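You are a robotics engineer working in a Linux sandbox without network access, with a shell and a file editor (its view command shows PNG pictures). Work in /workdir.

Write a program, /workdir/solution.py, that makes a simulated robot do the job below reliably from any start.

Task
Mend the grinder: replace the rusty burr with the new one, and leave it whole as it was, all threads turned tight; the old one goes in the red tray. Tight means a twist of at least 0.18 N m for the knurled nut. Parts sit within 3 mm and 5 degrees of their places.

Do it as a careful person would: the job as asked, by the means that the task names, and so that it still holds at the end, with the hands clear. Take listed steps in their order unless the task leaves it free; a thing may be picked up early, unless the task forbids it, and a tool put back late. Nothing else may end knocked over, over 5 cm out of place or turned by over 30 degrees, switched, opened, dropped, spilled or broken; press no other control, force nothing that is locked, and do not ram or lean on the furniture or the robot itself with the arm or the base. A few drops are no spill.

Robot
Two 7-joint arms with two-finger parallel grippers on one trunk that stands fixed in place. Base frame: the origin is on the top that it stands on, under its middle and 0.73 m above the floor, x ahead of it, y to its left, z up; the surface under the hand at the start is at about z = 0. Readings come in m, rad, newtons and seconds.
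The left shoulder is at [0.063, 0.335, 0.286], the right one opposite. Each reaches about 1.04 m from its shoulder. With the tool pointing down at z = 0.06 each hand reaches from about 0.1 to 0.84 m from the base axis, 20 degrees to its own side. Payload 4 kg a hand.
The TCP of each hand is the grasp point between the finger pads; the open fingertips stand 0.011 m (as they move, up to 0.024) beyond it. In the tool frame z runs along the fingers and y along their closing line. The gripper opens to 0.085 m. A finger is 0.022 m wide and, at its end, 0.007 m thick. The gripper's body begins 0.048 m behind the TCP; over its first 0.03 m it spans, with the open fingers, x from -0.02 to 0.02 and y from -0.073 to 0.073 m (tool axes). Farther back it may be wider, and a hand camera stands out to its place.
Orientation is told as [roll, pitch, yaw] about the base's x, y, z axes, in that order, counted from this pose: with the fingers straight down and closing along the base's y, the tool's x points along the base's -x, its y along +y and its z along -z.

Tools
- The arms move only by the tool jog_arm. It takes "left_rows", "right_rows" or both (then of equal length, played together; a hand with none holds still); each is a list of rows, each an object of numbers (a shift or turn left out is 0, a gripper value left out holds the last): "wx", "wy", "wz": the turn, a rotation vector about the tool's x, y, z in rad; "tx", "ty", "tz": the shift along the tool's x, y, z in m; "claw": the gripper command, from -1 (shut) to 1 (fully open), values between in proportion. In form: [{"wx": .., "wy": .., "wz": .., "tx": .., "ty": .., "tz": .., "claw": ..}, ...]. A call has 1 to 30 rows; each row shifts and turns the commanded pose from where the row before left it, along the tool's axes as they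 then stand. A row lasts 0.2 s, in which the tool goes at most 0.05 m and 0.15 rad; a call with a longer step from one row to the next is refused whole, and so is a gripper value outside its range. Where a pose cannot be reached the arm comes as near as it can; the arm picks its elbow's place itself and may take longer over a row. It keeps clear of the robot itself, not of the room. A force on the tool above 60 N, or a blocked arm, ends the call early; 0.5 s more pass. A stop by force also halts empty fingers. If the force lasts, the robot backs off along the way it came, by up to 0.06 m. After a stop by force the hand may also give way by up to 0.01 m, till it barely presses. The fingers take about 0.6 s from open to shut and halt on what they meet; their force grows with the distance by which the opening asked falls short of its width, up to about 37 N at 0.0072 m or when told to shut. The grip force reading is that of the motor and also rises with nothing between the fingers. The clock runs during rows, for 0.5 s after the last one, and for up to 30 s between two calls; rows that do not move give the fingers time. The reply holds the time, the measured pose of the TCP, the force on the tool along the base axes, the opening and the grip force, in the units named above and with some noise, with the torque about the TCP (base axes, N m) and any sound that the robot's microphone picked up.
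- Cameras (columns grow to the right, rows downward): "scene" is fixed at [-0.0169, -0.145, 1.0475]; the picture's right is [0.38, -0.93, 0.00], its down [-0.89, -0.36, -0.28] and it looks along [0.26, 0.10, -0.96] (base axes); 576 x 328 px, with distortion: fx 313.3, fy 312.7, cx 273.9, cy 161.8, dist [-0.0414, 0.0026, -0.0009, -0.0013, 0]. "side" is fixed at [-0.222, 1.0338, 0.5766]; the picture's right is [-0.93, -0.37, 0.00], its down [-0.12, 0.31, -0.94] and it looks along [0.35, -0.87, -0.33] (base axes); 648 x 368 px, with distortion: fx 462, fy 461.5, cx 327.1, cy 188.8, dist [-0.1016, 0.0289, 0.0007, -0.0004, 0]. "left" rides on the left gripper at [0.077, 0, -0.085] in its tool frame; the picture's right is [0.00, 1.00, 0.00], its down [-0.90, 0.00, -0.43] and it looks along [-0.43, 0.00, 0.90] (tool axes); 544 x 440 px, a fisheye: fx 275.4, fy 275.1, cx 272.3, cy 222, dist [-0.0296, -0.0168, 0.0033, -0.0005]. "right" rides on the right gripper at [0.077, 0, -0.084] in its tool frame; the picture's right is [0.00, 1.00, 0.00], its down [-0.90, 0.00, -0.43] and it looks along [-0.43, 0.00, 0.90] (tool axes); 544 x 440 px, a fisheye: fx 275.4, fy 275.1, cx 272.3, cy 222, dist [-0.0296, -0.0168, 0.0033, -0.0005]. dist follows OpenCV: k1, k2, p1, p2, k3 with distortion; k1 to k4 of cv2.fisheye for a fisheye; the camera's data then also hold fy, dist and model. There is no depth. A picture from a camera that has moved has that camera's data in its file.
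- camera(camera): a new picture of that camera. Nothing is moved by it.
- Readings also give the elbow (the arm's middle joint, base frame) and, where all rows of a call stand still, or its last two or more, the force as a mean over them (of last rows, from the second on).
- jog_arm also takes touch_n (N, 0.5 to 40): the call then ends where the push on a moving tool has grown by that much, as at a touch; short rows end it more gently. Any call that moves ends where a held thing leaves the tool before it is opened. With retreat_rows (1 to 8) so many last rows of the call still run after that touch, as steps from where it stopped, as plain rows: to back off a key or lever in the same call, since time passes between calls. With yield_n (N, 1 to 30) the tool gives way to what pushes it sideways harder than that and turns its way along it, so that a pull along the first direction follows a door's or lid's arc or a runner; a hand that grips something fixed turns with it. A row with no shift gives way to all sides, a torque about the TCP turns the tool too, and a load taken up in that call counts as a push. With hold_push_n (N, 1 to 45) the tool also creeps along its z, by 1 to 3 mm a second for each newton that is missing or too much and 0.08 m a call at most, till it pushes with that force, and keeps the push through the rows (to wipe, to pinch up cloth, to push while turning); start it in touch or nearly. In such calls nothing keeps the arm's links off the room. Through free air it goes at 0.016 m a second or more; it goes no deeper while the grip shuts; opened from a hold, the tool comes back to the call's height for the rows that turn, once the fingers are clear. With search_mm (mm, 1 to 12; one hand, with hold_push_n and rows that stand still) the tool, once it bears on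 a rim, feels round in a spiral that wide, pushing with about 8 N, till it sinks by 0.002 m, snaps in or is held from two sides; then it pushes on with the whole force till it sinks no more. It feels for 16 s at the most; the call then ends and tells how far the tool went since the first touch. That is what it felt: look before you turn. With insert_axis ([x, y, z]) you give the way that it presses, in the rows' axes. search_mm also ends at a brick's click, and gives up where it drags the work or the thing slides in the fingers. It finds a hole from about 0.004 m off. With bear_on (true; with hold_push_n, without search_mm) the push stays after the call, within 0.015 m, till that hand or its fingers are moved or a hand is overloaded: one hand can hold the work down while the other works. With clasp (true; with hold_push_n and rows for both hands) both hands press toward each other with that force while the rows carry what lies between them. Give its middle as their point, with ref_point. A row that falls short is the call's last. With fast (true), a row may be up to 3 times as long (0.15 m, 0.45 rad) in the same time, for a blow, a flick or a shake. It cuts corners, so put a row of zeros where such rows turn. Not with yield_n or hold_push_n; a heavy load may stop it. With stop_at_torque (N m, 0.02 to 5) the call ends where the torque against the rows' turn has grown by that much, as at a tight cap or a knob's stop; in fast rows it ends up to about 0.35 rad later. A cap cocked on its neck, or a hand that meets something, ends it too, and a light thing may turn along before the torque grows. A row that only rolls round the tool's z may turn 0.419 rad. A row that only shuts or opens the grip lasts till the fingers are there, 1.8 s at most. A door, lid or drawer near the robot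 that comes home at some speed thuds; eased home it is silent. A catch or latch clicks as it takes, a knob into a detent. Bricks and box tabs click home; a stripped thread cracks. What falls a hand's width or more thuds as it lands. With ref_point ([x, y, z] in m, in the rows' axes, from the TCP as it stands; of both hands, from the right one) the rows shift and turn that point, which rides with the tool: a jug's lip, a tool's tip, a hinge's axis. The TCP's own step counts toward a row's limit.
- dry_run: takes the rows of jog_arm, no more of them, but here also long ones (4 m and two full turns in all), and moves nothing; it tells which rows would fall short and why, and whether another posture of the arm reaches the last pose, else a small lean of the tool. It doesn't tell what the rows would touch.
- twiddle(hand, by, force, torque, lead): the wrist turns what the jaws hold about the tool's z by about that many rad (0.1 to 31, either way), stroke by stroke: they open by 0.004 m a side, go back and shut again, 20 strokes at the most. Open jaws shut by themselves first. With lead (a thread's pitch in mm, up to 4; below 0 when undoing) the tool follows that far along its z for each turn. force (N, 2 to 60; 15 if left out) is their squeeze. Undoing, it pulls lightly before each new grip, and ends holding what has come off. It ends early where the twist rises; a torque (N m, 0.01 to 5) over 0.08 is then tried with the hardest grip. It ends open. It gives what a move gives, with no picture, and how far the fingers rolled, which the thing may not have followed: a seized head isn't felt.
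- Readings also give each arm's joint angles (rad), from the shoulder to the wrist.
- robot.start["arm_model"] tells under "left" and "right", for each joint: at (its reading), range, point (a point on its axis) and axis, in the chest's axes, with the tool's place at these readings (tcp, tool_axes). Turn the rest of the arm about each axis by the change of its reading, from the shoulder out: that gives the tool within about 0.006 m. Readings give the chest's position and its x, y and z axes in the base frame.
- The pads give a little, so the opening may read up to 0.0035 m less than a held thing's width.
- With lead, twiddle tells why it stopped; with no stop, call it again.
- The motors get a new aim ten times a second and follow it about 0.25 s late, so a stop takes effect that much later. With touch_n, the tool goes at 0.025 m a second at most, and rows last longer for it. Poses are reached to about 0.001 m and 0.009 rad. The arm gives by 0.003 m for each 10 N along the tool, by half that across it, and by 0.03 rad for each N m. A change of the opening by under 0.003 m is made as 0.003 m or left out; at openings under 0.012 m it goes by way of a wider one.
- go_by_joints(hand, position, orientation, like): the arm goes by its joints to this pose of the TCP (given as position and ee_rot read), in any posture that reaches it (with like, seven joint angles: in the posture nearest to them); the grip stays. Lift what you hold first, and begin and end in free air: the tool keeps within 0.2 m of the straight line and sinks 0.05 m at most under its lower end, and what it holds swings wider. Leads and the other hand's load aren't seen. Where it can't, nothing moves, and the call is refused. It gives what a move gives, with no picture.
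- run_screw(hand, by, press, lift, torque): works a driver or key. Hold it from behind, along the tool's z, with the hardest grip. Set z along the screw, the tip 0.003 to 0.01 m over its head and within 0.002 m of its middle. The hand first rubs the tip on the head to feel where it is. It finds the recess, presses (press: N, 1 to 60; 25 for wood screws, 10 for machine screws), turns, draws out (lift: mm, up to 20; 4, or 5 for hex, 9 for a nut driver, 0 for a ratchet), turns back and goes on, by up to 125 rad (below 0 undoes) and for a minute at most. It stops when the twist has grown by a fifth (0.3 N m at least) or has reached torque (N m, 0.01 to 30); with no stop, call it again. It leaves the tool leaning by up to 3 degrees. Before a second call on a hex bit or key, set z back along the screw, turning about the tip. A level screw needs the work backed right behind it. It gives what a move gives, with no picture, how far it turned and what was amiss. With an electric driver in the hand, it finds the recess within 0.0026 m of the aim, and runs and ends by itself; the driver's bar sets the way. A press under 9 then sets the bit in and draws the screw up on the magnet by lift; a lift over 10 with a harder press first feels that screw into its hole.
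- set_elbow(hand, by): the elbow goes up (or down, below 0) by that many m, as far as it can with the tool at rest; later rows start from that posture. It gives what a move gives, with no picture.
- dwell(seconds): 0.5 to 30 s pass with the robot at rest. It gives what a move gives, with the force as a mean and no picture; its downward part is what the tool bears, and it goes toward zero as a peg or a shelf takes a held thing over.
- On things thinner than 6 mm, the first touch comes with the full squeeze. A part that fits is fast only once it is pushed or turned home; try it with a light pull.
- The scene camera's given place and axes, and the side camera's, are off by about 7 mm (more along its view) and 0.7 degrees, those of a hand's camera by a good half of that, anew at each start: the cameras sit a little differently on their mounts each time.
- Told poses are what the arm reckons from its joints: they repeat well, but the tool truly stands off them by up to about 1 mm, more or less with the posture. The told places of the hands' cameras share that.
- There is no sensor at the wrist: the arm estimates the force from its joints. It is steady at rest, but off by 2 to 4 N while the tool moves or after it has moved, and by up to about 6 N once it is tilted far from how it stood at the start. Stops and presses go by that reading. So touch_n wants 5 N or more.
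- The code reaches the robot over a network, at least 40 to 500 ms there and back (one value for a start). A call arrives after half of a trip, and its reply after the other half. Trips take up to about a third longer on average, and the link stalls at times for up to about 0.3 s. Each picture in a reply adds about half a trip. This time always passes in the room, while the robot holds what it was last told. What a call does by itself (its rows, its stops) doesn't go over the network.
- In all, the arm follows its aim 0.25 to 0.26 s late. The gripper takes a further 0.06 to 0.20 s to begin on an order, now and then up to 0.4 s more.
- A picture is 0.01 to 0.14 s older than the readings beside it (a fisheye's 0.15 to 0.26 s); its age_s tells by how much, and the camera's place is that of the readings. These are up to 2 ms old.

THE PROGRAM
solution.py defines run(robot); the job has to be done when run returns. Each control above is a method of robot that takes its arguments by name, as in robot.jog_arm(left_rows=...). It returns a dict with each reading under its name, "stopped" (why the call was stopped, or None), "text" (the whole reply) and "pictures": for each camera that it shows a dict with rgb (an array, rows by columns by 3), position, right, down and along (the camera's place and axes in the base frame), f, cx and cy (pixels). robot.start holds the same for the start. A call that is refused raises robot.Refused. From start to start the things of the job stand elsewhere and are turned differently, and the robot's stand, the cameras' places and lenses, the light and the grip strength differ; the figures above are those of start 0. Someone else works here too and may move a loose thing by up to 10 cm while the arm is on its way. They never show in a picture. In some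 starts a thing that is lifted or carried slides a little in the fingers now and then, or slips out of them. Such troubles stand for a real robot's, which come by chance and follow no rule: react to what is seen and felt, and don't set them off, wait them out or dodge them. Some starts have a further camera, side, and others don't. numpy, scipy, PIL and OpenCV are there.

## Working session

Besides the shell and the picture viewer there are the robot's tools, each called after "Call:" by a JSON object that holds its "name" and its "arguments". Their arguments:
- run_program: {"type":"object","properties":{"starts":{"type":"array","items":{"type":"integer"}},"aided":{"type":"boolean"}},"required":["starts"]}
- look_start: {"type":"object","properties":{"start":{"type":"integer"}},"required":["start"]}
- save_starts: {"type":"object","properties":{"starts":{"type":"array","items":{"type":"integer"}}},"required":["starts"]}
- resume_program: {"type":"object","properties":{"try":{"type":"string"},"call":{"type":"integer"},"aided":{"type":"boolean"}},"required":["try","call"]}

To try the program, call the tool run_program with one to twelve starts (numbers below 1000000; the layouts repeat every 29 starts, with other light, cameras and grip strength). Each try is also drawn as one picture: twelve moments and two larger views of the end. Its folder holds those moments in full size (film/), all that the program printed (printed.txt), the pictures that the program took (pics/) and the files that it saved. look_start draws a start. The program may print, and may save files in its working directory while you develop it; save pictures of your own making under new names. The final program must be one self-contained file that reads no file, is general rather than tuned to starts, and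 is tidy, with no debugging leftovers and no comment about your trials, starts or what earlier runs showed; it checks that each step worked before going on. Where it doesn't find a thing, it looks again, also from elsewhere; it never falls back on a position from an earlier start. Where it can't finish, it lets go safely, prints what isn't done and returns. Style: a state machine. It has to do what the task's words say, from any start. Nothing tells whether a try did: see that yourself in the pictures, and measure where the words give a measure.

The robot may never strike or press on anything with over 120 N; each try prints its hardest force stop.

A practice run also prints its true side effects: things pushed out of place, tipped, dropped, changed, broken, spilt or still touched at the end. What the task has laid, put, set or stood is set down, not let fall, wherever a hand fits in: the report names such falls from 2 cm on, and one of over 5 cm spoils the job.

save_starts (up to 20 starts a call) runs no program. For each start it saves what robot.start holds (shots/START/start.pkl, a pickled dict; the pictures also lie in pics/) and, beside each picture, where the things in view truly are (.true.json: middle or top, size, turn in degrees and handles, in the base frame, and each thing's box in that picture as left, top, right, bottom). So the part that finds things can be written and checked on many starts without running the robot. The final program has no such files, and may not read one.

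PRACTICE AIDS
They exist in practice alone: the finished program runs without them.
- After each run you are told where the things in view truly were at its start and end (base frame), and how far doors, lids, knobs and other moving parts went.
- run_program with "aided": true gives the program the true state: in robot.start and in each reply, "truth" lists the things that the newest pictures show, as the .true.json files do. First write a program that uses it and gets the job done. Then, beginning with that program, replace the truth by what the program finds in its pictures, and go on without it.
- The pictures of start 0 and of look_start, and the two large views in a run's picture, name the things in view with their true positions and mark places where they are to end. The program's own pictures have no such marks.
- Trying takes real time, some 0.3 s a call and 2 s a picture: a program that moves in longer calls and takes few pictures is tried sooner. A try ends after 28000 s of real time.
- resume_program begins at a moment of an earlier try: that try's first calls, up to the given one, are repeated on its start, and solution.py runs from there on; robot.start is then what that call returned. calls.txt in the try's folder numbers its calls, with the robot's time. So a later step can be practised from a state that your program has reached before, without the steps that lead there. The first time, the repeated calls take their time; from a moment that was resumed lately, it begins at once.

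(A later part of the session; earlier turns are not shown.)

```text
truly, at the end (base frame, m): iron spice grinder middle [0.214, 0.003, 0.089], turned 88.0 degrees; new burr middle [0.214, 0.003, 0.085], turned -86.0 degrees; ring burr middle [0.215, 0.003, 0.082], turned 90.0 degrees; brass hopper middle [0.214, 0.003, 0.112], turned 88.0 degrees; hopper lid middle [0.214, 0.002, 0.14], turned 90.0 degrees; grinder crank middle [0.216, 0.04, 0.17], turned 88.0 degrees; knurled nut middle [0.214, 0.003, 0.172], turned -123.0 degrees; rusty burr middle [0.211, -0.296, 0.019], turned 125.0 degrees; scrap top [0.213, -0.294, 0.004], turned -72.0 degrees; pepper mill crank middle [0.585, 0.51, 0.314], turned to 0.0 degrees (shut 0.0, open 360.0); pepper mill middle [0.55, 0.51, 0.23], turned 0.0 degrees; grinder leaflet middle [0.549, -0.03, 0.303], turned -90.0 degrees; blue spares dish middle [0.224, 0.229, 0.006], turned -114.0 degrees; coffee mill crank middle [0.648, 0.27, 0.358], turned to -0.0 degrees (shut 0.0, open 360.0); coffee mill middle [0.59, 0.27, 0.253], turned 0.0 degrees; coffee mill drawer middle [0.59, 0.243, 0.214], slid to -0.0 (shut 0.0, open 0.07)
truly, parts that move: coffee mill drawer slides from 0 (shut) to 70 (open) mm: -0 at the start, -0 to -0 on the way, -0 at the end; coffee mill crank turns from 0 (shut) to 360 (open) degrees: -0 at the start, -0 to -0 on the way, -0 at the end; pepper mill crank turns from 0 (shut) to 360 (open) degrees: 0 at the start, 0 to 0 on the way, 0 at the end
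-1.8]
  #385 652s 1  [214.3,2.9,192.3] [0.0,-0.2,93.9] F[0.7,-1.4,-0.1] Tz0.03 g36.0 q[2.1,0.7,1.6,-1.8]
  #386 v061 knurled nut[0.214,0.003,0.173] y-34.0 t0;
   .nut_height 0.77
== tighten held=None top=nut call 386
  #387 656s 8  [214.5,3.1,192.0] [0.1,-0.1,-85.4] F[0.1,-0.4,0.0] Tz-0.06 g36.0 q[0.5,0.4,-0.8,0.2]
  #388 657s 2  [214.0,3.3,191.8] [0.0,-0.1,-85.7] F[0.1,-0.2,0.0] Tz-0.03 g36.0 q[0.5,0.4,-0.8,0.2]
  #389 680s twid {hand: right,by: 6.283185307179586,force: 25,torque: 0.3,lead: 1.25} [214.4,3.5,191.2] [-0.2,-0.4,94.3] F[0.2,-0.1,0.7] Tz-0.06 g40.9 q[1.1,0.3,-0.0,-2.6] >>fingers rolled: 6.283 | strokes: 3
  #390 706s twid {hand: right,by: 6.283185307179586,force: 25,torque: 0.3,lead: 1.25} [214.8,3.5,191.3] [-0.2,-0.1,168.2] F[0.6,-0.4,1.1] Tz0.19 g40.9 q[0.9,0.3,-0.3,-1.4] STOP:fingers rolled: 1.274 | strokes: 3 | stopped: the twist at the wrist rose to the torque asked for
  #391 718s twid {hand: right,by: 6.283185307179586,force: 25,torque: 0.3,lead: 1.25} [215.3,3.2,191.1] [-0.1,-0.2,164.8] F[0.9,-0.2,2.0] Tz-0.08 g38.8 q[0.9,0.3,-0.3,-1.5] STOP:fingers rolled: 0.035 | strokes: 2 | stopped: the twist at the wrist rose to the torque asked for
== inspect held=None top=nut call 391
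  #392 719s 1  [215.3,3.2,191.1] [-0.1,-0.2,164.8] F[0.9,-0.1,1.9] Tz-0.08 g36.0 q[0.9,0.3,-0.3,-1.5]
  #393 721s 4  [214.1,3.6,191.0] [0.1,-0.4,93.9] F[-0.2,0.5,1.6] Tz0.1 g36.0 q[1.7,0.3,0.7,-2.3]
  #394 722s 2  [215.1,2.7,191.7] [-0.1,0.1,94.1] F[-0.1,-0.1,0.8] Tz-0.01 g36.0 q[1.7,0.3,0.7,-2.3]
  #395 723s 2  [214.5,3.6,191.8] [-0.1,0.1,94.1] F[0.4,-0.1,1.0] Tz-0.05 g36.0 q[1.7,0.3,0.7,-2.3]
  #396 v062 grinder crank[0.216,0.04,0.17] y88.0 t0; knurled nut[0.214,0.003,0.172] y-123.0 t0;
   .nut_height -0.24
nut -0.2 mm from its first height
  #397 725s 1  [214.8,3.2,228.6] [-0.1,0.0,94.1] F[1.2,-0.2,-0.3] Tz0.1 g36.0 q[1.7,0.3,0.7,-2.4]
  #398 728s 8  [214.7,3.3,227.4] [-0.2,-0.1,-85.6] F[0.2,0.2,-0.3] Tz0.08 g36.0 q[0.2,0.8,-1.6,-0.3]
  #399 730s 7  [214.3,3.2,227.0] [0.4,41.9,-64.8] F[1.3,0.7,1.1] Tz0.46 g59.8 q[-0.3,1.2,-1.9,0.0]
  #400 732s 2  [212.8,2.6,215.0] [-0.3,41.9,-65.3] F[0.7,-0.5,-0.1] Tz0.48 g59.8 q[-0.3,1.3,-1.9,0.0]
  #401 v063
   .find r0.055 [213.6, 3.5, 0.0] su0.93 x0.998
   .crank_heading 87.6 120
crank +0.4 degrees from its first heading
  #402 733s 1  [212.9,2.7,215.2] [-0.3,41.9,-65.3] F[0.7,-0.5,0.0] Tz0.49 g59.8 q[-0.3,1.3,-1.9,0.0]
  #403 735s 4  [213.7,2.5,320.4] [-0.3,41.8,-65.3] F[1.7,-1.1,0.7] Tz0.43 g59.8 q[-0.3,1.1,-2.1,0.1]
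done

start 6: the program ran to its end; ended at 885 s after 630 calls; force stops 0; side effects: none; picture: runs/011_start6/film.png
truly, at the start (base frame, m): iron spice grinder middle [0.279, 0.005, 0.089], turned 92.0 degrees; new burr middle [0.255, 0.25, 0.019], turned -78.0 degrees; ring burr middle [0.279, 0.005, 0.082], turned 92.0 degrees; brass hopper middle [0.279, 0.005, 0.112], turned 92.0 degrees; hopper lid middle [0.279, 0.005, 0.14], turned 92.0 degrees; grinder crank middle [0.278, 0.043, 0.17], turned 92.0 degrees; knurled nut middle [0.279, 0.005, 0.172], turned 92.0 degrees; scrap top [0.248, -0.276, 0.004], turned -113.0 degrees; grinder leaflet middle [0.603, -0.03, 0.303], turned -89.0 degrees; red tray middle [0.248, -0.276, 0.011], turned -113.0 degrees; coffee mill drawer middle [0.64, 0.243, 0.214], slid to -0.0 (shut 0.0, open 0.07); coffee mill crank middle [0.698, 0.27, 0.358], turned to -0.0 degrees (shut 0.0, open 360.0); coffee mill middle [0.64, 0.27, 0.253], turned 0.0 degrees
truly, at the end (base frame, m): iron spice grinder middle [0.279, 0.005, 0.089], turned 92.0 degrees; new burr middle [0.279, 0.005, 0.085], turned -57.0 degrees; ring burr middle [0.279, 0.005, 0.082], turned 33.0 degrees; brass hopper middle [0.279, 0.005, 0.112], turned 91.0 degrees; hopper lid middle [0.279, 0.006, 0.14], turned 97.0 degrees; grinder crank middle [0.277, 0.042, 0.17], turned 92.0 degrees; knurled nut middle [0.279, 0.005, 0.172], turned -139.0 degrees; rusty burr middle [0.246, -0.277, 0.019], turned 124.0 degrees; scrap top [0.248, -0.276, 0.004], turned -113.0 degrees; grinder leaflet middle [0.603, -0.03, 0.303], turned -89.0 degrees; pepper mill crank middle [0.635, 0.51, 0.314], turned to 0.0 degrees (shut 0.0, open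 360.0); pepper mill middle [0.6, 0.51, 0.23], turned 0.0 degrees; blue spares dish middle [0.255, 0.25, 0.006], turned -78.0 degrees; red tray middle [0.248, -0.276, 0.011], turned -113.0 degrees; coffee mill middle [0.64, 0.27, 0.253], turned 0.0 degrees; coffee mill crank middle [0.698, 0.27, 0.358], turned to -0.0 degrees (shut 0.0, open 360.0)
truly, parts that move: coffee mill drawer slides from 0 (shut) to 70 (open) mm: -0 at the start, -0 to -0 on the way, -0 at the end; coffee mill crank turns from 0 (shut) to 360 (open) degrees: -0 at the start, -0 to -0 on the way, -0 at the end; pepper mill crank turns from 0 (shut) to 360 (open) degrees: 0 at the start, 0 to 0 on the way, 0 at the end
,-0.7] STOP:stopped in row 2 (right hand): the torque grew by the amount asked; the commanded pose is now the measured one
  #611 840s dwel {seconds: 0.5} [279.1,5.0,193.1] [0.1,-0.1,-177.6] F[0.4,0.4,-1.7] Tz0.05 g26.0 q[1.5,0.4,0.7,-0.7]
  #612 841s 1  [279.1,5.0,193.0] [0.1,-0.1,-177.6] F[0.2,0.3,-2.1] Tz0.05 g35.9 q[1.5,0.4,0.7,-0.7]
  #613 v096
   .nut_height 0.83
== tighten held=None top=nut call 613
  #614 844s 4  [279.2,5.1,193.7] [0.1,0.0,-93.2] F[-0.8,0.7,0.7] Tz-0.02 g35.9 q[0.6,0.4,-0.5,0.3]
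  #615 844s 2  [278.6,4.3,191.4] [0.0,0.1,-93.4] F[0.0,1.3,0.9] Tz0.04 g35.9 q[0.6,0.4,-0.5,0.3]
  #616 846s 2  [278.6,4.4,191.5] [0.0,0.1,-93.4] F[0.5,1.1,0.5] Tz0.03 g35.9 q[0.6,0.4,-0.5,0.3]
  #617 846s 2  [279.2,4.7,192.6] [0.0,0.1,-93.4] F[0.7,0.7,0.5] Tz-0.03 g35.9 q[0.6,0.4,-0.5,0.3]
  #618 858s twid {hand: right,by: 6.283185307179586,force: 25,torque: 0.3,lead: 1.25} [278.6,4.6,192.4] [0.0,-0.1,-103.1] F[0.6,0.6,-0.5] Tz-0.03 g39.7 q[0.6,0.4,-0.5,0.1] STOP:fingers rolled: 0.035 | strokes: 2 | stopped: the twist at the wrist rose to the torque asked for
  #619 870s twid {hand: right,by: 6.283185307179586,force: 25,torque: 0.3,lead: 1.25} [278.6,4.8,192.4] [0.0,-0.1,-104.0] F[-0.4,1.0,1.2] Tz-0.01 g38.9 q[0.6,0.4,-0.5,0.1] STOP:fingers rolled: 0.0 | strokes: 2 | stopped: the twist at the wrist rose to the torque asked for
== inspect held=None top=nut call 619
  #620 872s 1  [278.6,4.8,192.4] [0.0,-0.1,-104.0] F[-0.1,1.0,1.1] Tz-0.01 g35.7 q[0.6,0.4,-0.5,0.1]
  #621 874s 8  [278.2,5.5,192.2] [-0.2,0.1,85.7] F[-1.3,-0.3,-0.2] Tz0.09 g35.7 q[1.9,0.8,1.6,-1.7]
  #622 875s 2  [279.1,4.3,191.9] [0.3,-0.2,85.9] F[-2.1,-0.4,-0.4] Tz0.08 g35.7 q[1.9,0.8,1.6,-1.7]
  #623 v097
   .nut_height 1.54
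nut +1.5 mm from its first height
  #624 877s 1  [279.3,4.1,227.0] [0.2,-0.2,85.9] F[-2.6,0.3,-1.4] Tz-0.07 g35.7 q[1.9,0.8,1.6,-1.8]
  #625 880s 8  [279.7,4.3,227.1] [-0.1,0.0,-93.7] F[0.9,1.1,-1.4] Tz0.11 g35.9 q[0.4,0.4,-0.8,0.2]
  #626 882s 7  [278.1,4.0,227.7] [-0.1,42.0,-70.5] F[-0.7,0.0,-0.1] Tz-0.22 g59.6 q[-0.5,0.7,-1.4,1.2]
  #627 882s 2  [279.8,4.9,214.6] [-0.2,42.0,-70.1] F[-0.8,-1.5,-0.3] Tz-0.29 g59.6 q[-0.4,0.7,-1.3,1.2]
  #628 v098
   .find r0.055 [279.5, 3.4, 0.0] su0.93 x0.993
   .crank_heading 92.5 141
crank +0.8 degrees from its first heading
  #629 884s 1  [279.9,4.9,214.7] [-0.1,42.0,-70.1] F[-0.6,-1.1,-0.4] Tz-0.27 g59.6 q[-0.4,0.7,-1.3,1.2]
  #630 885s 4  [279.6,4.3,319.8] [0.0,41.9,-70.1] F[0.7,-1.8,-1.7] Tz-0.16 g60.1 q[-0.6,0.6,-1.6,1.1]
done

start 7: the program ran to its end; ended at 685 s after 401 calls; force stops 0; side effects: none; picture: runs/011_start7/film.png
truly, at the start (base frame, m): iron spice grinder middle [0.252, 0.036, 0.089], turned 93.0 degrees; new burr middle [0.183, 0.282, 0.019], turned -82.0 degrees; ring burr middle [0.252, 0.036, 0.082], turned 93.0 degrees; brass hopper middle [0.252, 0.036, 0.112], turned 93.0 degrees; hopper lid middle [0.252, 0.036, 0.14], turned 93.0 degrees; grinder crank middle [0.25, 0.074, 0.17], turned 93.0 degrees; knurled nut middle [0.252, 0.036, 0.172], turned 93.0 degrees; scrap top [0.206, -0.289, 0.004], turned -92.0 degrees; coffee mill drawer middle [0.59, 0.243, 0.214], slid to -0.0 (shut 0.0, open 0.07); coffee mill middle [0.59, 0.27, 0.253], turned 0.0 degrees; coffee mill crank middle [0.648, 0.27, 0.358], turned to -0.0 degrees (shut 0.0, open 360.0); grinder leaflet middle [0.557, -0.025, 0.303], turned -90.0 degrees; sponge middle [0.72, 0.17, 0.186], turned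 170.0 degrees; pepper mill crank middle [0.585, 0.51, 0.314], turned to 0.0 degrees (shut 0.0, open 360.0); pepper mill middle [0.55, 0.51, 0.23], turned 0.0 degrees; blue spares dish middle [0.183, 0.282, 0.006], turned -82.0 degrees
truly, at the end (base frame, m): iron spice grinder middle [0.252, 0.036, 0.089], turned 93.0 degrees; new burr middle [0.253, 0.035, 0.085], turned -49.0 degrees; ring burr middle [0.252, 0.035, 0.082], turned 93.0 degrees; brass hopper middle [0.252, 0.036, 0.112], turned 94.0 degrees; hopper lid middle [0.253, 0.036, 0.14], turned 94.0 degrees; grinder crank middle [0.251, 0.073, 0.17], turned 92.0 degrees; knurled nut middle [0.252, 0.036, 0.172], turned -125.0 degrees; rusty burr middle [0.202, -0.291, 0.019], turned 129.0 degrees; scrap top [0.206, -0.289, 0.004], turned -92.0 degrees; pepper mill crank middle [0.585, 0.51, 0.314], turned to 0.0 degrees (shut 0.0, open 360.0); grinder leaflet middle [0.557, -0.025, 0.303], turned -90.0 degrees; pepper mill middle [0.55, 0.51, 0.23], turned 0.0 degrees; coffee mill crank middle [0.648, 0.27, 0.358], turned to -0.0 degrees (shut 0.0, open 360.0); coffee mill middle [0.59, 0.27, 0.253], turned 0.0 degrees; blue spares dish middle [0.183, 0.282, 0.006], turned -82.0 degrees; coffee mill drawer middle [0.59, 0.243, 0.214], slid to -0.0 (shut 0.0, open 0.07)
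truly, parts that move: coffee mill drawer slides from 0 (shut) to 70 (open) mm: -0 at the start, -0 to -0 on the way, -0 at the end; coffee mill crank turns from 0 (shut) to 360 (open) degrees: -0 at the start, -0 to -0 on the way, -0 at the end; pepper mill crank turns from 0 (shut) to 360 (open) degrees: 0 at the start, 0 to 0 on the way, 0 at the end
5} [252.6,35.7,192.1] [0.3,-0.3,91.3] F[-1.0,-0.5,0.4] Tz0.21 g26.0 q[1.9,0.8,1.5,-1.8]
  #383 618s 1  [252.4,35.7,191.1] [0.3,-0.2,91.3] F[-1.1,0.1,-1.2] Tz0.14 g36.0 q[1.9,0.8,1.5,-1.8]
  #384 v061 knurled nut[0.252,0.036,0.173] y166.0 t0;
   .nut_height 0.73
== tighten held=None top=nut call 384
  #385 622s 8  [252.6,34.9,190.7] [-0.1,0.1,-88.3] F[-1.6,-0.2,-0.9] Tz0.13 g36.0 q[0.4,0.6,-0.9,0.0]
  #386 623s 2  [252.8,36.7,192.1] [-0.1,0.1,-88.5] F[-1.7,-0.6,-2.3] Tz0.16 g36.0 q[0.4,0.6,-0.9,0.0]
  #387 624s 2  [252.6,35.7,192.0] [-0.1,0.1,-88.5] F[-2.2,-0.1,-2.5] Tz0.21 g36.0 q[0.4,0.6,-0.9,0.0]
  #388 655s twid {hand: right,by: 6.283185307179586,force: 25,torque: 0.3,lead: 1.25} [252.6,35.7,191.2] [0.0,0.2,-133.4] F[0.5,-0.2,-1.0] Tz0.13 g38.7 q[1.1,0.4,0.0,-0.3] STOP:fingers rolled: 4.695 | strokes: 4 | stopped: the twist at the wrist rose to the torque asked for
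  #389 668s twid {hand: right,by: 6.283185307179586,force: 25,torque: 0.3,lead: 1.25} [252.8,35.8,191.1] [0.0,0.2,-160.8] F[0.2,-1.2,-2.0] Tz0.05 g40.9 q[1.2,0.4,0.1,-0.7] STOP:fingers rolled: 0.367 | strokes: 2 | stopped: the twist at the wrist rose to the torque asked for
== inspect held=None top=nut call 389
  #390 670s 1  [252.8,35.7,191.1] [0.0,0.2,-160.8] F[0.0,-1.2,-2.0] Tz0.05 g36.0 q[1.2,0.4,0.1,-0.7]
  #391 672s 5  [252.5,35.6,191.2] [-0.5,0.2,90.8] F[-0.9,-0.8,-1.5] Tz0.04 g36.0 q[2.0,0.8,1.5,-1.8]
  #392 673s 2  [252.7,35.6,192.3] [0.4,-0.3,91.0] F[-1.4,-0.8,-2.2] Tz0.07 g36.0 q[1.9,0.8,1.5,-1.8]
  #393 674s 2  [253.0,35.6,192.0] [-0.1,-0.2,91.0] F[-1.2,0.1,-1.6] Tz0.12 g36.0 q[2.0,0.8,1.5,-1.8]
  #394 v062 grinder crank[0.251,0.073,0.17] y92.0 t0; knurled nut[0.252,0.036,0.172] y-125.0 t0;
   .nut_height -0.23
nut -0.2 mm from its first height
  #395 675s 1  [252.5,35.4,227.2] [-0.2,-0.2,91.0] F[-0.6,-0.6,-2.1] Tz-0.07 g36.0 q[2.0,0.7,1.5,-1.9]
  #396 678s 8  [252.8,35.1,226.9] [0.2,0.0,-88.7] F[-0.6,-1.1,-1.1] Tz0.05 g36.0 q[0.5,0.5,-0.9,0.1]
  #397 681s 7  [252.5,35.2,226.7] [-0.3,42.1,-70.3] F[-0.4,-0.8,-2.0] Tz0.03 g60.1 q[-0.4,0.7,-1.4,0.9]
  #398 682s 2  [252.8,34.7,215.2] [-0.3,42.1,-70.3] F[-0.2,0.9,-0.2] Tz0.19 g60.1 q[-0.3,0.7,-1.4,0.9]
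  #399 v063
   .find r0.055 [252.8, 34.8, 0.0] su0.93 x1.001
   .crank_heading 91.8 119
crank -1.1 degrees from its first heading
  #400 683s 1  [253.0,34.8,215.4] [-0.3,42.0,-70.3] F[-0.1,0.9,-0.2] Tz0.21 g60.1 q[-0.3,0.7,-1.4,0.9]
  #401 684s 4  [252.6,34.5,319.5] [0.2,41.9,-69.8] F[0.0,0.8,-2.4] Tz0.15 g59.5 q[-0.5,0.6,-1.7,0.9]
done

start 9: the program ran to its end; ended at 743 s after 393 calls; force stops 0; side effects: none; picture: runs/011_start9/film.png
truly, at the start (base frame, m): iron spice grinder middle [0.252, 0.045, 0.089], turned 93.0 degrees; new burr middle [0.222, 0.245, 0.019], turned -86.0 degrees; ring burr middle [0.252, 0.045, 0.082], turned 93.0 degrees; brass hopper middle [0.252, 0.045, 0.112], turned 93.0 degrees; hopper lid middle [0.252, 0.045, 0.14], turned 93.0 degrees; grinder crank middle [0.25, 0.083, 0.17], turned 93.0 degrees; knurled nut middle [0.252, 0.045, 0.172], turned 93.0 degrees; scrap top [0.193, -0.293, 0.004], turned -85.0 degrees; grinder leaflet middle [0.557, -0.025, 0.303], turned -90.0 degrees; coffee mill drawer middle [0.59, 0.243, 0.214], slid to -0.0 (shut 0.0, open 0.07); coffee mill middle [0.59, 0.27, 0.253], turned 0.0 degrees; coffee mill crank middle [0.648, 0.27, 0.358], turned to -0.0 degrees (shut 0.0, open 360.0); blue spares dish middle [0.222, 0.245, 0.006], turned -86.0 degrees; red tray middle [0.193, -0.293, 0.011], turned -85.0 degrees
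truly, at the end (base frame, m): iron spice grinder middle [0.252, 0.045, 0.089], turned 93.0 degrees; new burr middle [0.252, 0.045, 0.085], turned -50.0 degrees; ring burr middle [0.252, 0.045, 0.082], turned 93.0 degrees; brass hopper middle [0.252, 0.045, 0.112], turned 98.0 degrees; hopper lid middle [0.252, 0.046, 0.14], turned 93.0 degrees; grinder crank middle [0.251, 0.083, 0.17], turned 92.0 degrees; knurled nut middle [0.252, 0.045, 0.172], turned -128.0 degrees; rusty burr middle [0.191, -0.295, 0.019], turned 129.0 degrees; scrap top [0.193, -0.293, 0.004], turned -85.0 degrees; pepper mill crank middle [0.585, 0.51, 0.314], turned to 0.0 degrees (shut 0.0, open 360.0); grinder leaflet middle [0.557, -0.025, 0.303], turned -90.0 degrees; pepper mill middle [0.55, 0.51, 0.23], turned 0.0 degrees; blue spares dish middle [0.222, 0.245, 0.006], turned -86.0 degrees; coffee mill crank middle [0.648, 0.27, 0.358], turned to -0.0 degrees (shut 0.0, open 360.0); coffee mill middle [0.59, 0.27, 0.253], turned 0.0 degrees; coffee mill drawer middle [0.59, 0.243, 0.214], slid to -0.0 (shut 0.0, open 0.07)
truly, parts that move: coffee mill drawer slides from 0 (shut) to 70 (open) mm: -0 at the start, -0 to -0 on the way, -0 at the end; coffee mill crank turns from 0 (shut) to 360 (open) degrees: -0 at the start, -0 to -0 on the way, -0 at the end; pepper mill crank turns from 0 (shut) to 360 (open) degrees: 0 at the start, 0 to 0 on the way, 0 at the end
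 call 373
  #374 686s 8  [252.1,44.2,191.5] [0.2,0.1,-87.7] F[0.5,0.5,0.9] Tz0.13 g35.9 q[0.4,0.6,-1.1,-0.1]
  #375 687s 2  [251.3,45.8,192.2] [0.1,0.0,-88.0] F[0.2,1.7,0.9] Tz0.06 g35.9 q[0.4,0.6,-1.1,-0.1]
  #376 688s 2  [251.3,45.8,192.3] [0.1,0.0,-88.0] F[0.3,1.7,1.1] Tz0.05 g35.9 q[0.4,0.6,-1.1,-0.1]
  #377 689s 2  [252.0,44.6,191.1] [-0.1,-0.2,-87.7] F[1.0,2.2,0.8] Tz0.16 g35.5 q[0.4,0.6,-1.1,-0.1]
  #378 691s 2  [252.1,44.4,191.8] [-0.1,-0.2,-87.7] F[1.2,2.1,0.8] Tz0.12 g35.9 q[0.4,0.6,-1.1,-0.0]
  #379 692s 2  [251.4,45.3,192.9] [-0.1,-0.2,-87.7] F[1.8,1.6,0.3] Tz0.12 g35.9 q[0.4,0.6,-1.1,-0.1]
  #380 708s twid {hand: right,by: 6.283185307179586,force: 25,torque: 0.3,lead: 1.25} [251.8,44.9,192.6] [0.3,0.0,-133.9] F[0.2,0.7,0.8] Tz0.03 g38.9 q[0.6,0.5,-0.8,-0.7] STOP:fingers rolled: 1.676 | strokes: 3 | stopped: the twist at the wrist rose to the torque asked for
  #381 723s twid {hand: right,by: 6.283185307179586,force: 25,torque: 0.3,lead: 1.25} [252.0,44.8,192.4] [0.3,0.2,-164.0] F[-0.8,-0.7,0.8] Tz0.17 g40.0 q[0.7,0.5,-0.6,-1.1] STOP:fingers rolled: 0.489 | strokes: 2 | stopped: the twist at the wrist rose to the torque asked for
== inspect held=None top=nut call 381
  #382 724s 1  [252.0,44.9,192.4] [0.3,0.2,-163.9] F[-0.8,-0.8,0.8] Tz0.19 g35.9 q[0.7,0.5,-0.6,-1.1]
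  #383 726s 5  [251.3,44.5,192.7] [-0.1,0.2,91.7] F[-1.4,0.6,-1.1] Tz0.1 g35.9 q[1.7,0.5,0.9,-2.2]
  #384 728s 2  [252.5,45.6,191.3] [-0.1,0.4,92.0] F[-0.1,1.1,-1.0] Tz0.09 g35.9 q[1.7,0.5,0.9,-2.2]
  #385 729s 2  [252.0,45.1,192.0] [-0.1,-0.1,91.6] F[-0.1,1.2,0.4] Tz0.06 g35.9 q[1.7,0.5,0.9,-2.2]
  #386 v062 grinder crank[0.251,0.083,0.17] y92.0 t0; knurled nut[0.252,0.045,0.172] y-128.0 t0;
   .nut_height 0.85
nut +0.9 mm from its first height
  #387 731s 1  [251.4,44.8,227.4] [-0.2,-0.2,91.7] F[2.0,-1.0,2.0] Tz-0.09 g35.9 q[1.7,0.4,0.9,-2.3]
  #388 735s 8  [251.3,45.0,227.3] [-0.2,0.1,-87.8] F[1.2,0.7,0.6] Tz0.01 g35.9 q[0.3,0.8,-1.5,-0.3]
  #389 738s 7  [252.9,44.8,227.6] [0.5,41.9,-69.8] F[-0.6,-0.7,2.8] Tz-0.08 g59.9 q[-0.3,1.2,-1.8,0.0]
  #390 739s 2  [251.5,45.4,214.6] [-0.5,42.2,-70.4] F[-1.9,0.2,4.4] Tz-0.09 g59.9 q[-0.3,1.2,-1.8,-0.0]
  #391 v063
   .find r0.055 [252.2, 44.9, 0.0] su0.93 x1.004
   .crank_heading 91.4 144
crank -1.1 degrees from its first heading
  #392 741s 1  [251.5,45.3,214.7] [-0.4,42.2,-70.4] F[-1.9,0.3,4.3] Tz-0.09 g59.9 q[-0.3,1.2,-1.8,-0.0]
  #393 742s 4  [251.3,45.8,320.1] [-0.4,42.1,-70.4] F[0.1,-0.9,1.4] Tz-0.13 g59.9 q[-0.3,1.1,-2.0,0.1]
done

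start 10: the program crashed; ended at 478 s after 297 calls; force stops 0; side effects: sg nut is still touched; picture: runs/011_start10/film.png
truly, at the start (base frame, m): iron spice grinder middle [0.265, -0.005, 0.089], turned 90.0 degrees; new burr middle [0.278, 0.26, 0.019], turned -71.0 degrees; ring burr middle [0.265, -0.005, 0.082], turned 90.0 degrees; brass hopper middle [0.265, -0.005, 0.112], turned 90.0 degrees; hopper lid middle [0.265, -0.005, 0.14], turned 90.0 degrees; grinder crank middle [0.265, 0.032, 0.17], turned 90.0 degrees; knurled nut middle [0.265, -0.005, 0.172], turned 90.0 degrees; scrap top [0.221, -0.266, 0.004], turned -70.0 degrees; grinder leaflet middle [0.605, -0.037, 0.303], turned -90.0 degrees; coffee mill crank middle [0.698, 0.27, 0.358], turned to -0.0 degrees (shut 0.0, open 360.0); coffee mill drawer middle [0.64, 0.243, 0.214], slid to -0.0 (shut 0.0, open 0.07); coffee mill middle [0.64, 0.27, 0.253], turned 0.0 degrees; red tray middle [0.221, -0.266, 0.011], turned -70.0 degrees
truly, at the end (base frame, m): iron spice grinder middle [0.264, -0.005, 0.089], turned 90.0 degrees; new burr middle [0.278, 0.26, 0.019], turned -71.0 degrees; ring burr middle [0.264, -0.004, 0.082], turned 91.0 degrees; brass hopper middle [0.264, -0.004, 0.112], turned 91.0 degrees; hopper lid middle [0.264, -0.004, 0.141], turned 91.0 degrees; grinder crank middle [0.264, 0.034, 0.168], turned 91.0 degrees; knurled nut middle [0.329, -0.14, 0.008], turned -86.0 degrees; scrap top [0.221, -0.266, 0.004], turned -70.0 degrees; red tray middle [0.221, -0.266, 0.011], turned -70.0 degrees; cover board middle [0.39, -0.238, -0.123], turned -90.0 degrees; folded orange t-shirt middle [0.305, -0.283, -0.251], turned -89.0 degrees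; folded yellow t-shirt middle [0.315, -0.279, -0.272], turned -91.0 degrees; pepper mill crank middle [0.635, 0.51, 0.314], turned to 0.0 degrees (shut 0.0, open 360.0); linen board middle [0.31, -0.278, -0.286], turned -90.0 degrees; pepper mill middle [0.6, 0.51, 0.23], turned 0.0 degrees; grinder leaflet middle [0.605, -0.037, 0.303], turned -90.0 degrees
truly, parts that move: coffee mill crank turns from 0 (shut) to 360 (open) degrees: -0 at the start, -0 to -0 on the way, -0 at the end; coffee mill drawer slides from 0 (shut) to 70 (open) mm: -0 at the start, -0 to -0 on the way, -0 at the end; pepper mill crank turns from 0 (shut) to 360 (open) degrees: 0 at the start, 0 to 0 on the way, 0 at the end
0.1,-0.1,-85.2] F[1.1,-0.1,-0.3] Tz0.09 g25.6 q[0.4,0.6,-0.2,0.7]
  #292 472s 11 {touch_n: 5} [329.8,-139.8,34.1] [-0.1,-0.1,-85.2] F[1.1,-0.7,0.1] Tz0.06 g25.6 q[0.4,0.6,-0.2,0.7] TOUCH
  #293 473s dwel {seconds: 0.5} [329.8,-139.8,34.1] [-0.1,-0.1,-85.2] F[1.0,-0.4,0.1] Tz0.06 g25.6 q[0.4,0.6,-0.2,0.7]
  #294 475s 11 {touch_n: 5} [329.8,-139.8,34.1] [-0.1,-0.1,-85.2] F[1.2,-0.4,-0.2] Tz0.07 g25.6 q[0.4,0.6,-0.2,0.7] TOUCH
  #295 476s dwel {seconds: 0.5} [329.8,-139.8,34.1] [-0.1,-0.1,-85.2] F[1.1,-0.3,-0.1] Tz0.06 g25.6 q[0.4,0.6,-0.2,0.7]
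  #296 477s 11 {touch_n: 5} [329.8,-139.8,34.1] [-0.1,-0.1,-85.2] F[0.9,-0.5,-0.1] Tz0.08 g25.6 q[0.4,0.6,-0.2,0.7] TOUCH
  #297 478s dwel {seconds: 0.5} [329.8,-139.8,34.1] [-0.1,-0.1,-85.2] F[1.0,-0.6,0.2] Tz0.07 g25.6 q[0.4,0.6,-0.2,0.7]
Traceback (most recent call last):
  File "solution.py", line 463, in run
    state = state()
  File "solution.py", line 1076, in g
    return f(self)
  File "solution.py", line 569, in put_aside
    self.set_down(place.foot, place.heading)
    ~~~~~~~~~~~~~^^^^^^^^^^^^^^^^^^^^^^^^^^^
  File "solution.py", line 756, in set_down
    raise Trouble(f"the {self.held.name} meets something on its way down")
<run_path>.Trouble: the nut meets something on its way down

The above exception was the direct cause of the following exception:

Traceback (most recent call last):
  File "solution.py", line 1015, in run
    job.run()
    ~~~~~~~^^
  File "solution.py", line 468, in run
    raise GiveUp("too many setbacks") from trouble
<run_path>.GiveUp: too many setbacks

During handling of the above exception, another exception occurred:

Traceback (most recent call last):
  File "solution.py", line 1094, in run
    _run(_Proxy(robot))
    ~~~~^^^^^^^^^^^^^^^
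  File "solution.py", line 1018, in run
    job.withdraw()
    ~~~~~~~~~~~~^^
  File "solution.py", line 967, in withdraw
    self.put_aside()
    ~~~~~~~~~~~~~~^^
  File "solution.py", line 1076, in g
    return f(self)
  File "solution.py", line 569, in put_aside
    self.set_down(place.foot, place.heading)
    ~~~~~~~~~~~~~^^^^^^^^^^^^^^^^^^^^^^^^^^^
  File "solution.py", line 756, in set_down
    raise Trouble(f"the {self.held.name} meets something on its way down")
<run_path>.Trouble: the nut meets something on its way down

start 11: the program crashed; ended at 952 s after 668 calls; force stops 1, the hardest at 73 N; side effects: sg burr is still touched; sg burr old was dropped, not set down; picture: runs/011_start11/film.png
truly, at the start (base frame, m): iron spice grinder middle [0.324, -0.004, 0.089], turned 93.0 degrees; new burr middle [0.214, 0.282, 0.019], turned -87.0 degrees; ring burr middle [0.324, -0.004, 0.082], turned 93.0 degrees; brass hopper middle [0.324, -0.004, 0.112], turned 93.0 degrees; hopper lid middle [0.324, -0.004, 0.14], turned 93.0 degrees; grinder crank middle [0.322, 0.034, 0.17], turned 93.0 degrees; knurled nut middle [0.324, -0.004, 0.172], turned 93.0 degrees; scrap top [0.209, -0.289, 0.004], turned -79.0 degrees; grinder leaflet middle [0.552, -0.03, 0.303], turned -89.0 degrees; coffee mill drawer middle [0.59, 0.243, 0.214], slid to -0.0 (shut 0.0, open 0.07); coffee mill middle [0.59, 0.27, 0.253], turned 0.0 degrees; coffee mill crank middle [0.648, 0.27, 0.358], turned to -0.0 degrees (shut 0.0, open 360.0); blue spares dish middle [0.214, 0.282, 0.006], turned -87.0 degrees; red tray middle [0.209, -0.289, 0.011], turned -79.0 degrees
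truly, at the end (base frame, m): iron spice grinder middle [0.324, -0.004, 0.089], turned 93.0 degrees; new burr middle [0.21, -0.151, 0.04], turned -26.0 degrees; ring burr middle [0.256, 0.145, 0.012], turned 67.0 degrees; brass hopper middle [0.021, -0.104, 0.025], turned -1.0 degrees; hopper lid middle [0.329, -0.169, 0.01], turned 88.0 degrees; grinder crank middle [0.165, 0.103, 0.02], turned 115.0 degrees; knurled nut middle [0.269, -0.111, 0.008], turned -72.0 degrees; rusty burr middle [0.191, -0.299, 0.016], turned 155.0 degrees; scrap top [0.209, -0.289, 0.004], turned -79.0 degrees; red tray middle [0.209, -0.289, 0.011], turned -79.0 degrees; teal tray middle [0.143, -0.24, -0.115], turned 0.0 degrees; cover board middle [0.34, -0.238, -0.123], turned -90.0 degrees; pepper mill crank middle [0.585, 0.51, 0.314], turned to 0.0 degrees (shut 0.0, open 360.0); pepper mill middle [0.55, 0.51, 0.23], turned 0.0 degrees; folded orange t-shirt middle [0.255, -0.283, -0.251], turned -89.0 degrees; linen board middle [0.26, -0.278, -0.286], turned -90.0 degrees
truly, parts that move: coffee mill drawer slides from 0 (shut) to 70 (open) mm: -0 at the start, -0 to -0 on the way, -0 at the end; coffee mill crank turns from 0 (shut) to 360 (open) degrees: -0 at the start, -0 to -0 on the way, -0 at the end; pepper mill crank turns from 0 (shut) to 360 (open) degrees: 0 at the start, 0 to 0 on the way, 0 at the end
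dest at 73 N
Traceback (most recent call last):
  File "solution.py", line 463, in run
    state = state()
  File "solution.py", line 1076, in g
    return f(self)
  File "solution.py", line 569, in put_aside
    self.set_down(place.foot, place.heading)
    ~~~~~~~~~~~~~^^^^^^^^^^^^^^^^^^^^^^^^^^^
  File "solution.py", line 752, in set_down
    self.carry(foot + UP * 0.02, heading)
    ~~~~~~~~~~^^^^^^^^^^^^^^^^^^^^^^^^^^^
  File "solution.py", line 748, in carry
    self.travel(foot - axes @ self.offset, axes)
    ~~~~~~~~~~~^^^^^^^^^^^^^^^^^^^^^^^^^^^^^^^^^
  File "solution.py", line 744, in travel
    self.arm.reach(position, axes, gap=gap, **options)
    ~~~~~~~~~~~~~~^^^^^^^^^^^^^^^^^^^^^^^^^^^^^^^^^^^^
  File "solution.py", line 335, in reach
    raise Trouble("the arm does not get to its pose")
<run_path>.Trouble: the arm does not get to its pose

The above exception was the direct cause of the following exception:

Traceback (most recent call last):
  File "solution.py", line 1015, in run
    job.run()
    ~~~~~~~^^
  File "solution.py", line 468, in run
    raise GiveUp("too many setbacks") from trouble
<run_path>.GiveUp: too many setbacks

During handling of the above exception, another exception occurred:

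Traceback (most recent call last):
  File "solution.py", line 1094, in run
    _run(_Proxy(robot))
    ~~~~^^^^^^^^^^^^^^^
  File "solution.py", line 1018, in run
    job.withdraw()
    ~~~~~~~~~~~~^^
  File "solution.py", line 967, in withdraw
    self.put_aside()
    ~~~~~~~~~~~~~~^^
  File "solution.py", line 1076, in g
    return f(self)
  File "solution.py", line 569, in put_aside
    self.set_down(place.foot, place.heading)
    ~~~~~~~~~~~~~^^^^^^^^^^^^^^^^^^^^^^^^^^^
  File "solution.py", line 752, in set_down
    self.carry(foot + UP * 0.02, heading)
    ~~~~~~~~~~^^^^^^^^^^^^^^^^^^^^^^^^^^^
  File "solution.py", line 748, in carry
    self.travel(foot - axes @ self.offset, axes)
    ~~~~~~~~~~~^^^^^^^^^^^^^^^^^^^^^^^^^^^^^^^^^
  File "solution.py", line 744, in travel
    self.arm.reach(position, axes, gap=gap, **options)
    ~~~~~~~~~~~~~~^^^^^^^^^^^^^^^^^^^^^^^^^^^^^^^^^^^^
  File "solution.py", line 335, in reach
    raise Trouble("the arm does not get to its pose")
<run_path>.Trouble: the arm does not get to its pose
```

```bash
cd /workdir; for s in 1 3 4 6 7 9 10 11; do echo "--- $s"; grep -nE "^[a-z_]+: " runs/011_start$s/printed.txt | cut -c1-170| head -8; grep -E "^   .gauge" runs/011_start$s/printed.txt | sed 's/   .gauge //' | tr -d ' ' | tr '\n' ' ' | cut -c1-900; echo; done
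```

```text
--- 1
160:put_aside: the hopper meets something on its way down
178:put_aside: the hopper meets something on its way down
182:recover: the part left the fingers
[0.0,0.0,0.0] [0.0,0.0,0.0] [0.2,0.6,0.2] [0.0,0.0,0.0] [0.0,0.0,0.0] [0.1,0.5,0.1] [-0.4,0.3,-0.4] [-0.5,0.5,-0.5] [-0.5,0.5,-0.4] [-1.1,0.7,-1.0] [-1.1,0.4,-0.9] [-1.4,0.4,-1.3] [-1.3,0.6,-1.2] [-0.4,0.4,-0.3] [-0.4,0.4,-0.4] [-0.4,0.4,-0.3] [0.2,0.5,0.2] [0.2,0.5,0.2] [0.3,0.3,0.3] [-0.8,0.5,-0.8] [-0.7,0.6,-0.6] [-0.7,0.6,-0.6] [-0.3,0.6,-0.3] [-0.3,0.6,-0.3] [-0.3,0.4,-0.3] [0.3,0.5,0.2] [0.2,0.6,0.2] [0.2,0.6,0.2] [-0.5,0.4,-0.4] [-0.5,0.3,-0.5] [-0.3,-0.1,-0.3] 

--- 3
328:pick_up: the arm does not get to its pose
[0.0,0.0,0.0] [0.0,0.0,0.0] [0.3,-1.0,0.3] [0.0,0.0,0.0] [0.1,-1.0,0.1] [0.0,0.0,0.0] [1.2,-0.8,1.1] [1.1,-1.1,1.0] [1.1,-1.0,1.0] [0.4,-0.9,0.4] [0.3,-1.1,0.3] [0.2,-1.0,0.2] [0.0,0.0,0.0] [0.4,-1.5,0.3] [0.3,-1.5,0.2] [-0.5,-1.0,-0.5] [-0.5,-1.0,-0.5] [-0.3,-1.1,-0.3] [0.5,-1.0,0.4] [0.5,-1.0,0.4] [0.5,-0.9,0.4] [-0.1,-1.0,-0.1] [-0.1,-1.0,-0.1] [-0.2,-1.1,-0.2] 

--- 4
[0.0,0.0,0.0] [0.0,0.0,0.0] [-0.2,-0.4,-0.2] [0.3,-0.5,0.3] [-0.2,-0.5,-0.2] [-0.4,-0.6,-0.3] [0.0,-0.4,0.1] [-0.1,-0.5,-0.0] [0.1,-0.4,0.1] [0.5,-0.4,0.5] [0.3,-0.5,0.3] [0.4,-0.3,0.3] [0.2,-0.5,0.2] [0.1,-0.4,0.1] [0.3,-0.4,0.3] [-0.1,-0.4,-0.1] [-0.0,-0.6,-0.0] [-0.2,-0.4,-0.2] [0.8,-0.4,0.7] [0.7,-0.5,0.6] [0.8,-0.6,0.7] [0.3,-0.4,0.3] [0.3,-0.5,0.3] [0.4,-0.5,0.4] 

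--- 6
277:pick_up: the part left the fingers
303:pick_up: the arm does not get to its pose
490:fit: the ring burr does not go in
594:fit: the part left the fingers
[0.0,0.0,0.0] [0.0,0.0,0.0] [0.0,0.5,0.0] [0.1,0.6,0.1] [-0.1,0.5,-0.1] [0.1,0.3,0.1] [-0.4,0.4,-0.4] [-0.3,0.5,-0.3] [-0.3,0.6,-0.3] [0.7,0.5,0.7] [-0.0,0.6,-0.0] [-0.7,0.7,-0.7] [-0.7,0.4,-0.6] [-0.7,0.5,-0.6] [-0.7,0.5,-0.6] [-0.6,0.5,-0.6] [-0.7,0.4,-0.7] [-0.6,0.6,-0.6] [-0.8,0.5,-0.7] [-0.7,0.6,-0.6] [-0.7,0.5,-0.7] [-0.7,0.5,-0.6] [-0.7,0.6,-0.6] [-0.8,0.6,-0.7] [-0.7,0.5,-0.6] [-0.7,0.7,-0.7] [-0.7,0.7,-0.7] [-0.7,0.5,-0.7] [-0.7,0.5,-0.7] [-0.7,0.6,-0.6] [0.3,0.5,0.2] [0.3,0.5,0.3] [0.3,0.6,0.3] [0.2,0.6,0.2] [0.5,0.4,0.4] [0.2,0.4,0.1] [0.3,0.7,0.2] [0.1,0.6,0.1] [0.2,0.5,0.1] [0.3,0.1,0.3] [-0.1,0.5,-0.1] [-0.1,0.7,-0.1] [-0.1,0.4,-0.1] [0.1,0.5,0.1] [-0.1,0.5,-0.0] [0.2,0.2,0.1] 

--- 7
[0.0,0.0,0.0] [0.0,0.0,0.0] [-0.6,0.0,-0.5] [0.0,0.1,0.0] [0.4,0.1,0.3] [0.0,0.0,-0.0] [-0.2,0.1,-0.2] [-0.1,-0.2,-0.1] [-0.1,0.2,-0.1] [0.0,0.1,0.0] [0.1,0.0,0.1] [0.1,0.1,0.1] [0.2,0.1,0.2] [0.6,0.0,0.5] [0.5,0.1,0.4] [0.6,0.2,0.5] [0.6,0.1,0.5] [0.5,-0.1,0.5] [0.2,0.2,0.2] [0.1,0.1,0.1] [0.1,-0.1,0.1] [0.2,0.1,0.1] [0.1,0.1,0.1] [0.2,-0.8,0.2] 

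--- 9
[0.0,0.0,0.0] [0.0,0.0,0.0] [0.1,0.3,0.1] [0.2,0.2,0.2] [0.7,0.4,0.6] [0.1,0.4,0.1] [0.1,0.5,0.1] [0.1,0.3,0.1] [0.2,0.4,0.2] [-0.3,0.4,-0.2] [-0.3,0.3,-0.2] [-0.2,0.3,-0.2] [-0.1,0.3,-0.1] [0.2,0.4,0.2] [0.0,0.1,0.0] [0.6,0.3,0.6] [0.6,0.3,0.6] [0.6,0.0,0.6] [-0.1,0.4,-0.0] [-0.2,0.2,-0.2] [-0.2,0.2,-0.2] [-0.6,0.3,-0.5] [-0.6,0.2,-0.6] [-0.6,0.3,-0.6] 

--- 10
139:put_aside: the nut meets something on its way down
159:put_aside: the nut meets something on its way down
180:put_aside: the nut meets something on its way down
201:put_aside: the nut meets something on its way down
218:put_aside: the nut meets something on its way down
236:put_aside: the nut meets something on its way down
254:put_aside: the nut meets something on its way down
272:put_aside: the nut meets something on its way down
[0.0,0.0,0.0] [0.0,0.0,0.0] [0.0,0.0,0.0] [0.0,0.0,0.0] [0.0,0.0,0.0] [0.0,0.0,0.0] [0.0,0.0,0.0] [0.0,0.0,0.0] [0.0,0.0,0.0] [0.0,0.0,0.0] [0.0,0.0,0.0] [0.0,0.0,0.0] [0.0,0.0,0.0] [0.0,0.0,0.0] [0.0,0.0,0.0] [0.0,0.0,0.0] 

--- 11
157:put_aside: the part left the fingers
208:recover: stopped in row 5 (right hand): the force on the tool passed its limit at 73 N (the readings are from after the stop); the commanded pose is now the measured 
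676:discard: the part left the fingers
725:discard: the arm does not get to its pose
764:discard: the arm does not get to its pose
775:put_aside: the arm does not get to its pose
785:put_aside: the arm does not get to its pose
795:put_aside: the arm does not get to its pose
[0.0,0.0,0.0] [0.0,0.0,0.0] [0.0,0.6,0.0] [0.5,0.5,0.5] [0.1,0.5,0.1] [0.1,0.4,0.0] [0.0,0.5,0.0] [0.0,0.5,0.0] [-0.2,0.5,-0.1] [-0.2,0.2,-0.2] [-0.3,0.5,-0.3] [-0.3,0.6,-0.2] [-0.4,0.4,-0.3] [-0.8,0.5,-0.8] [-0.8,0.3,-0.7] [-0.8,0.5,-0.7] [-0.9,0.6,-0.8] [-0.9,0.4,-0.8] [-0.8,0.5,-0.8] [-0.9,0.5,-0.8] [-0.8,0.3,-0.8] [-0.8,0.5,-0.7] [-0.9,0.5,-0.8] [-0.8,0.5,-0.8] [-1.3,0.5,-1.2] [-1.3,0.5,-1.2] [-1.4,0.4,-1.2] [-1.3,0.5,-1.2] [-1.3,0.4,-1.2] [-1.3,0.5,-1.2] [-1.4,0.5,-1.3] [0.0,0.0,0.0] [0.0,0.0,0.0] [-0.9,0.4,-0.8] 
```

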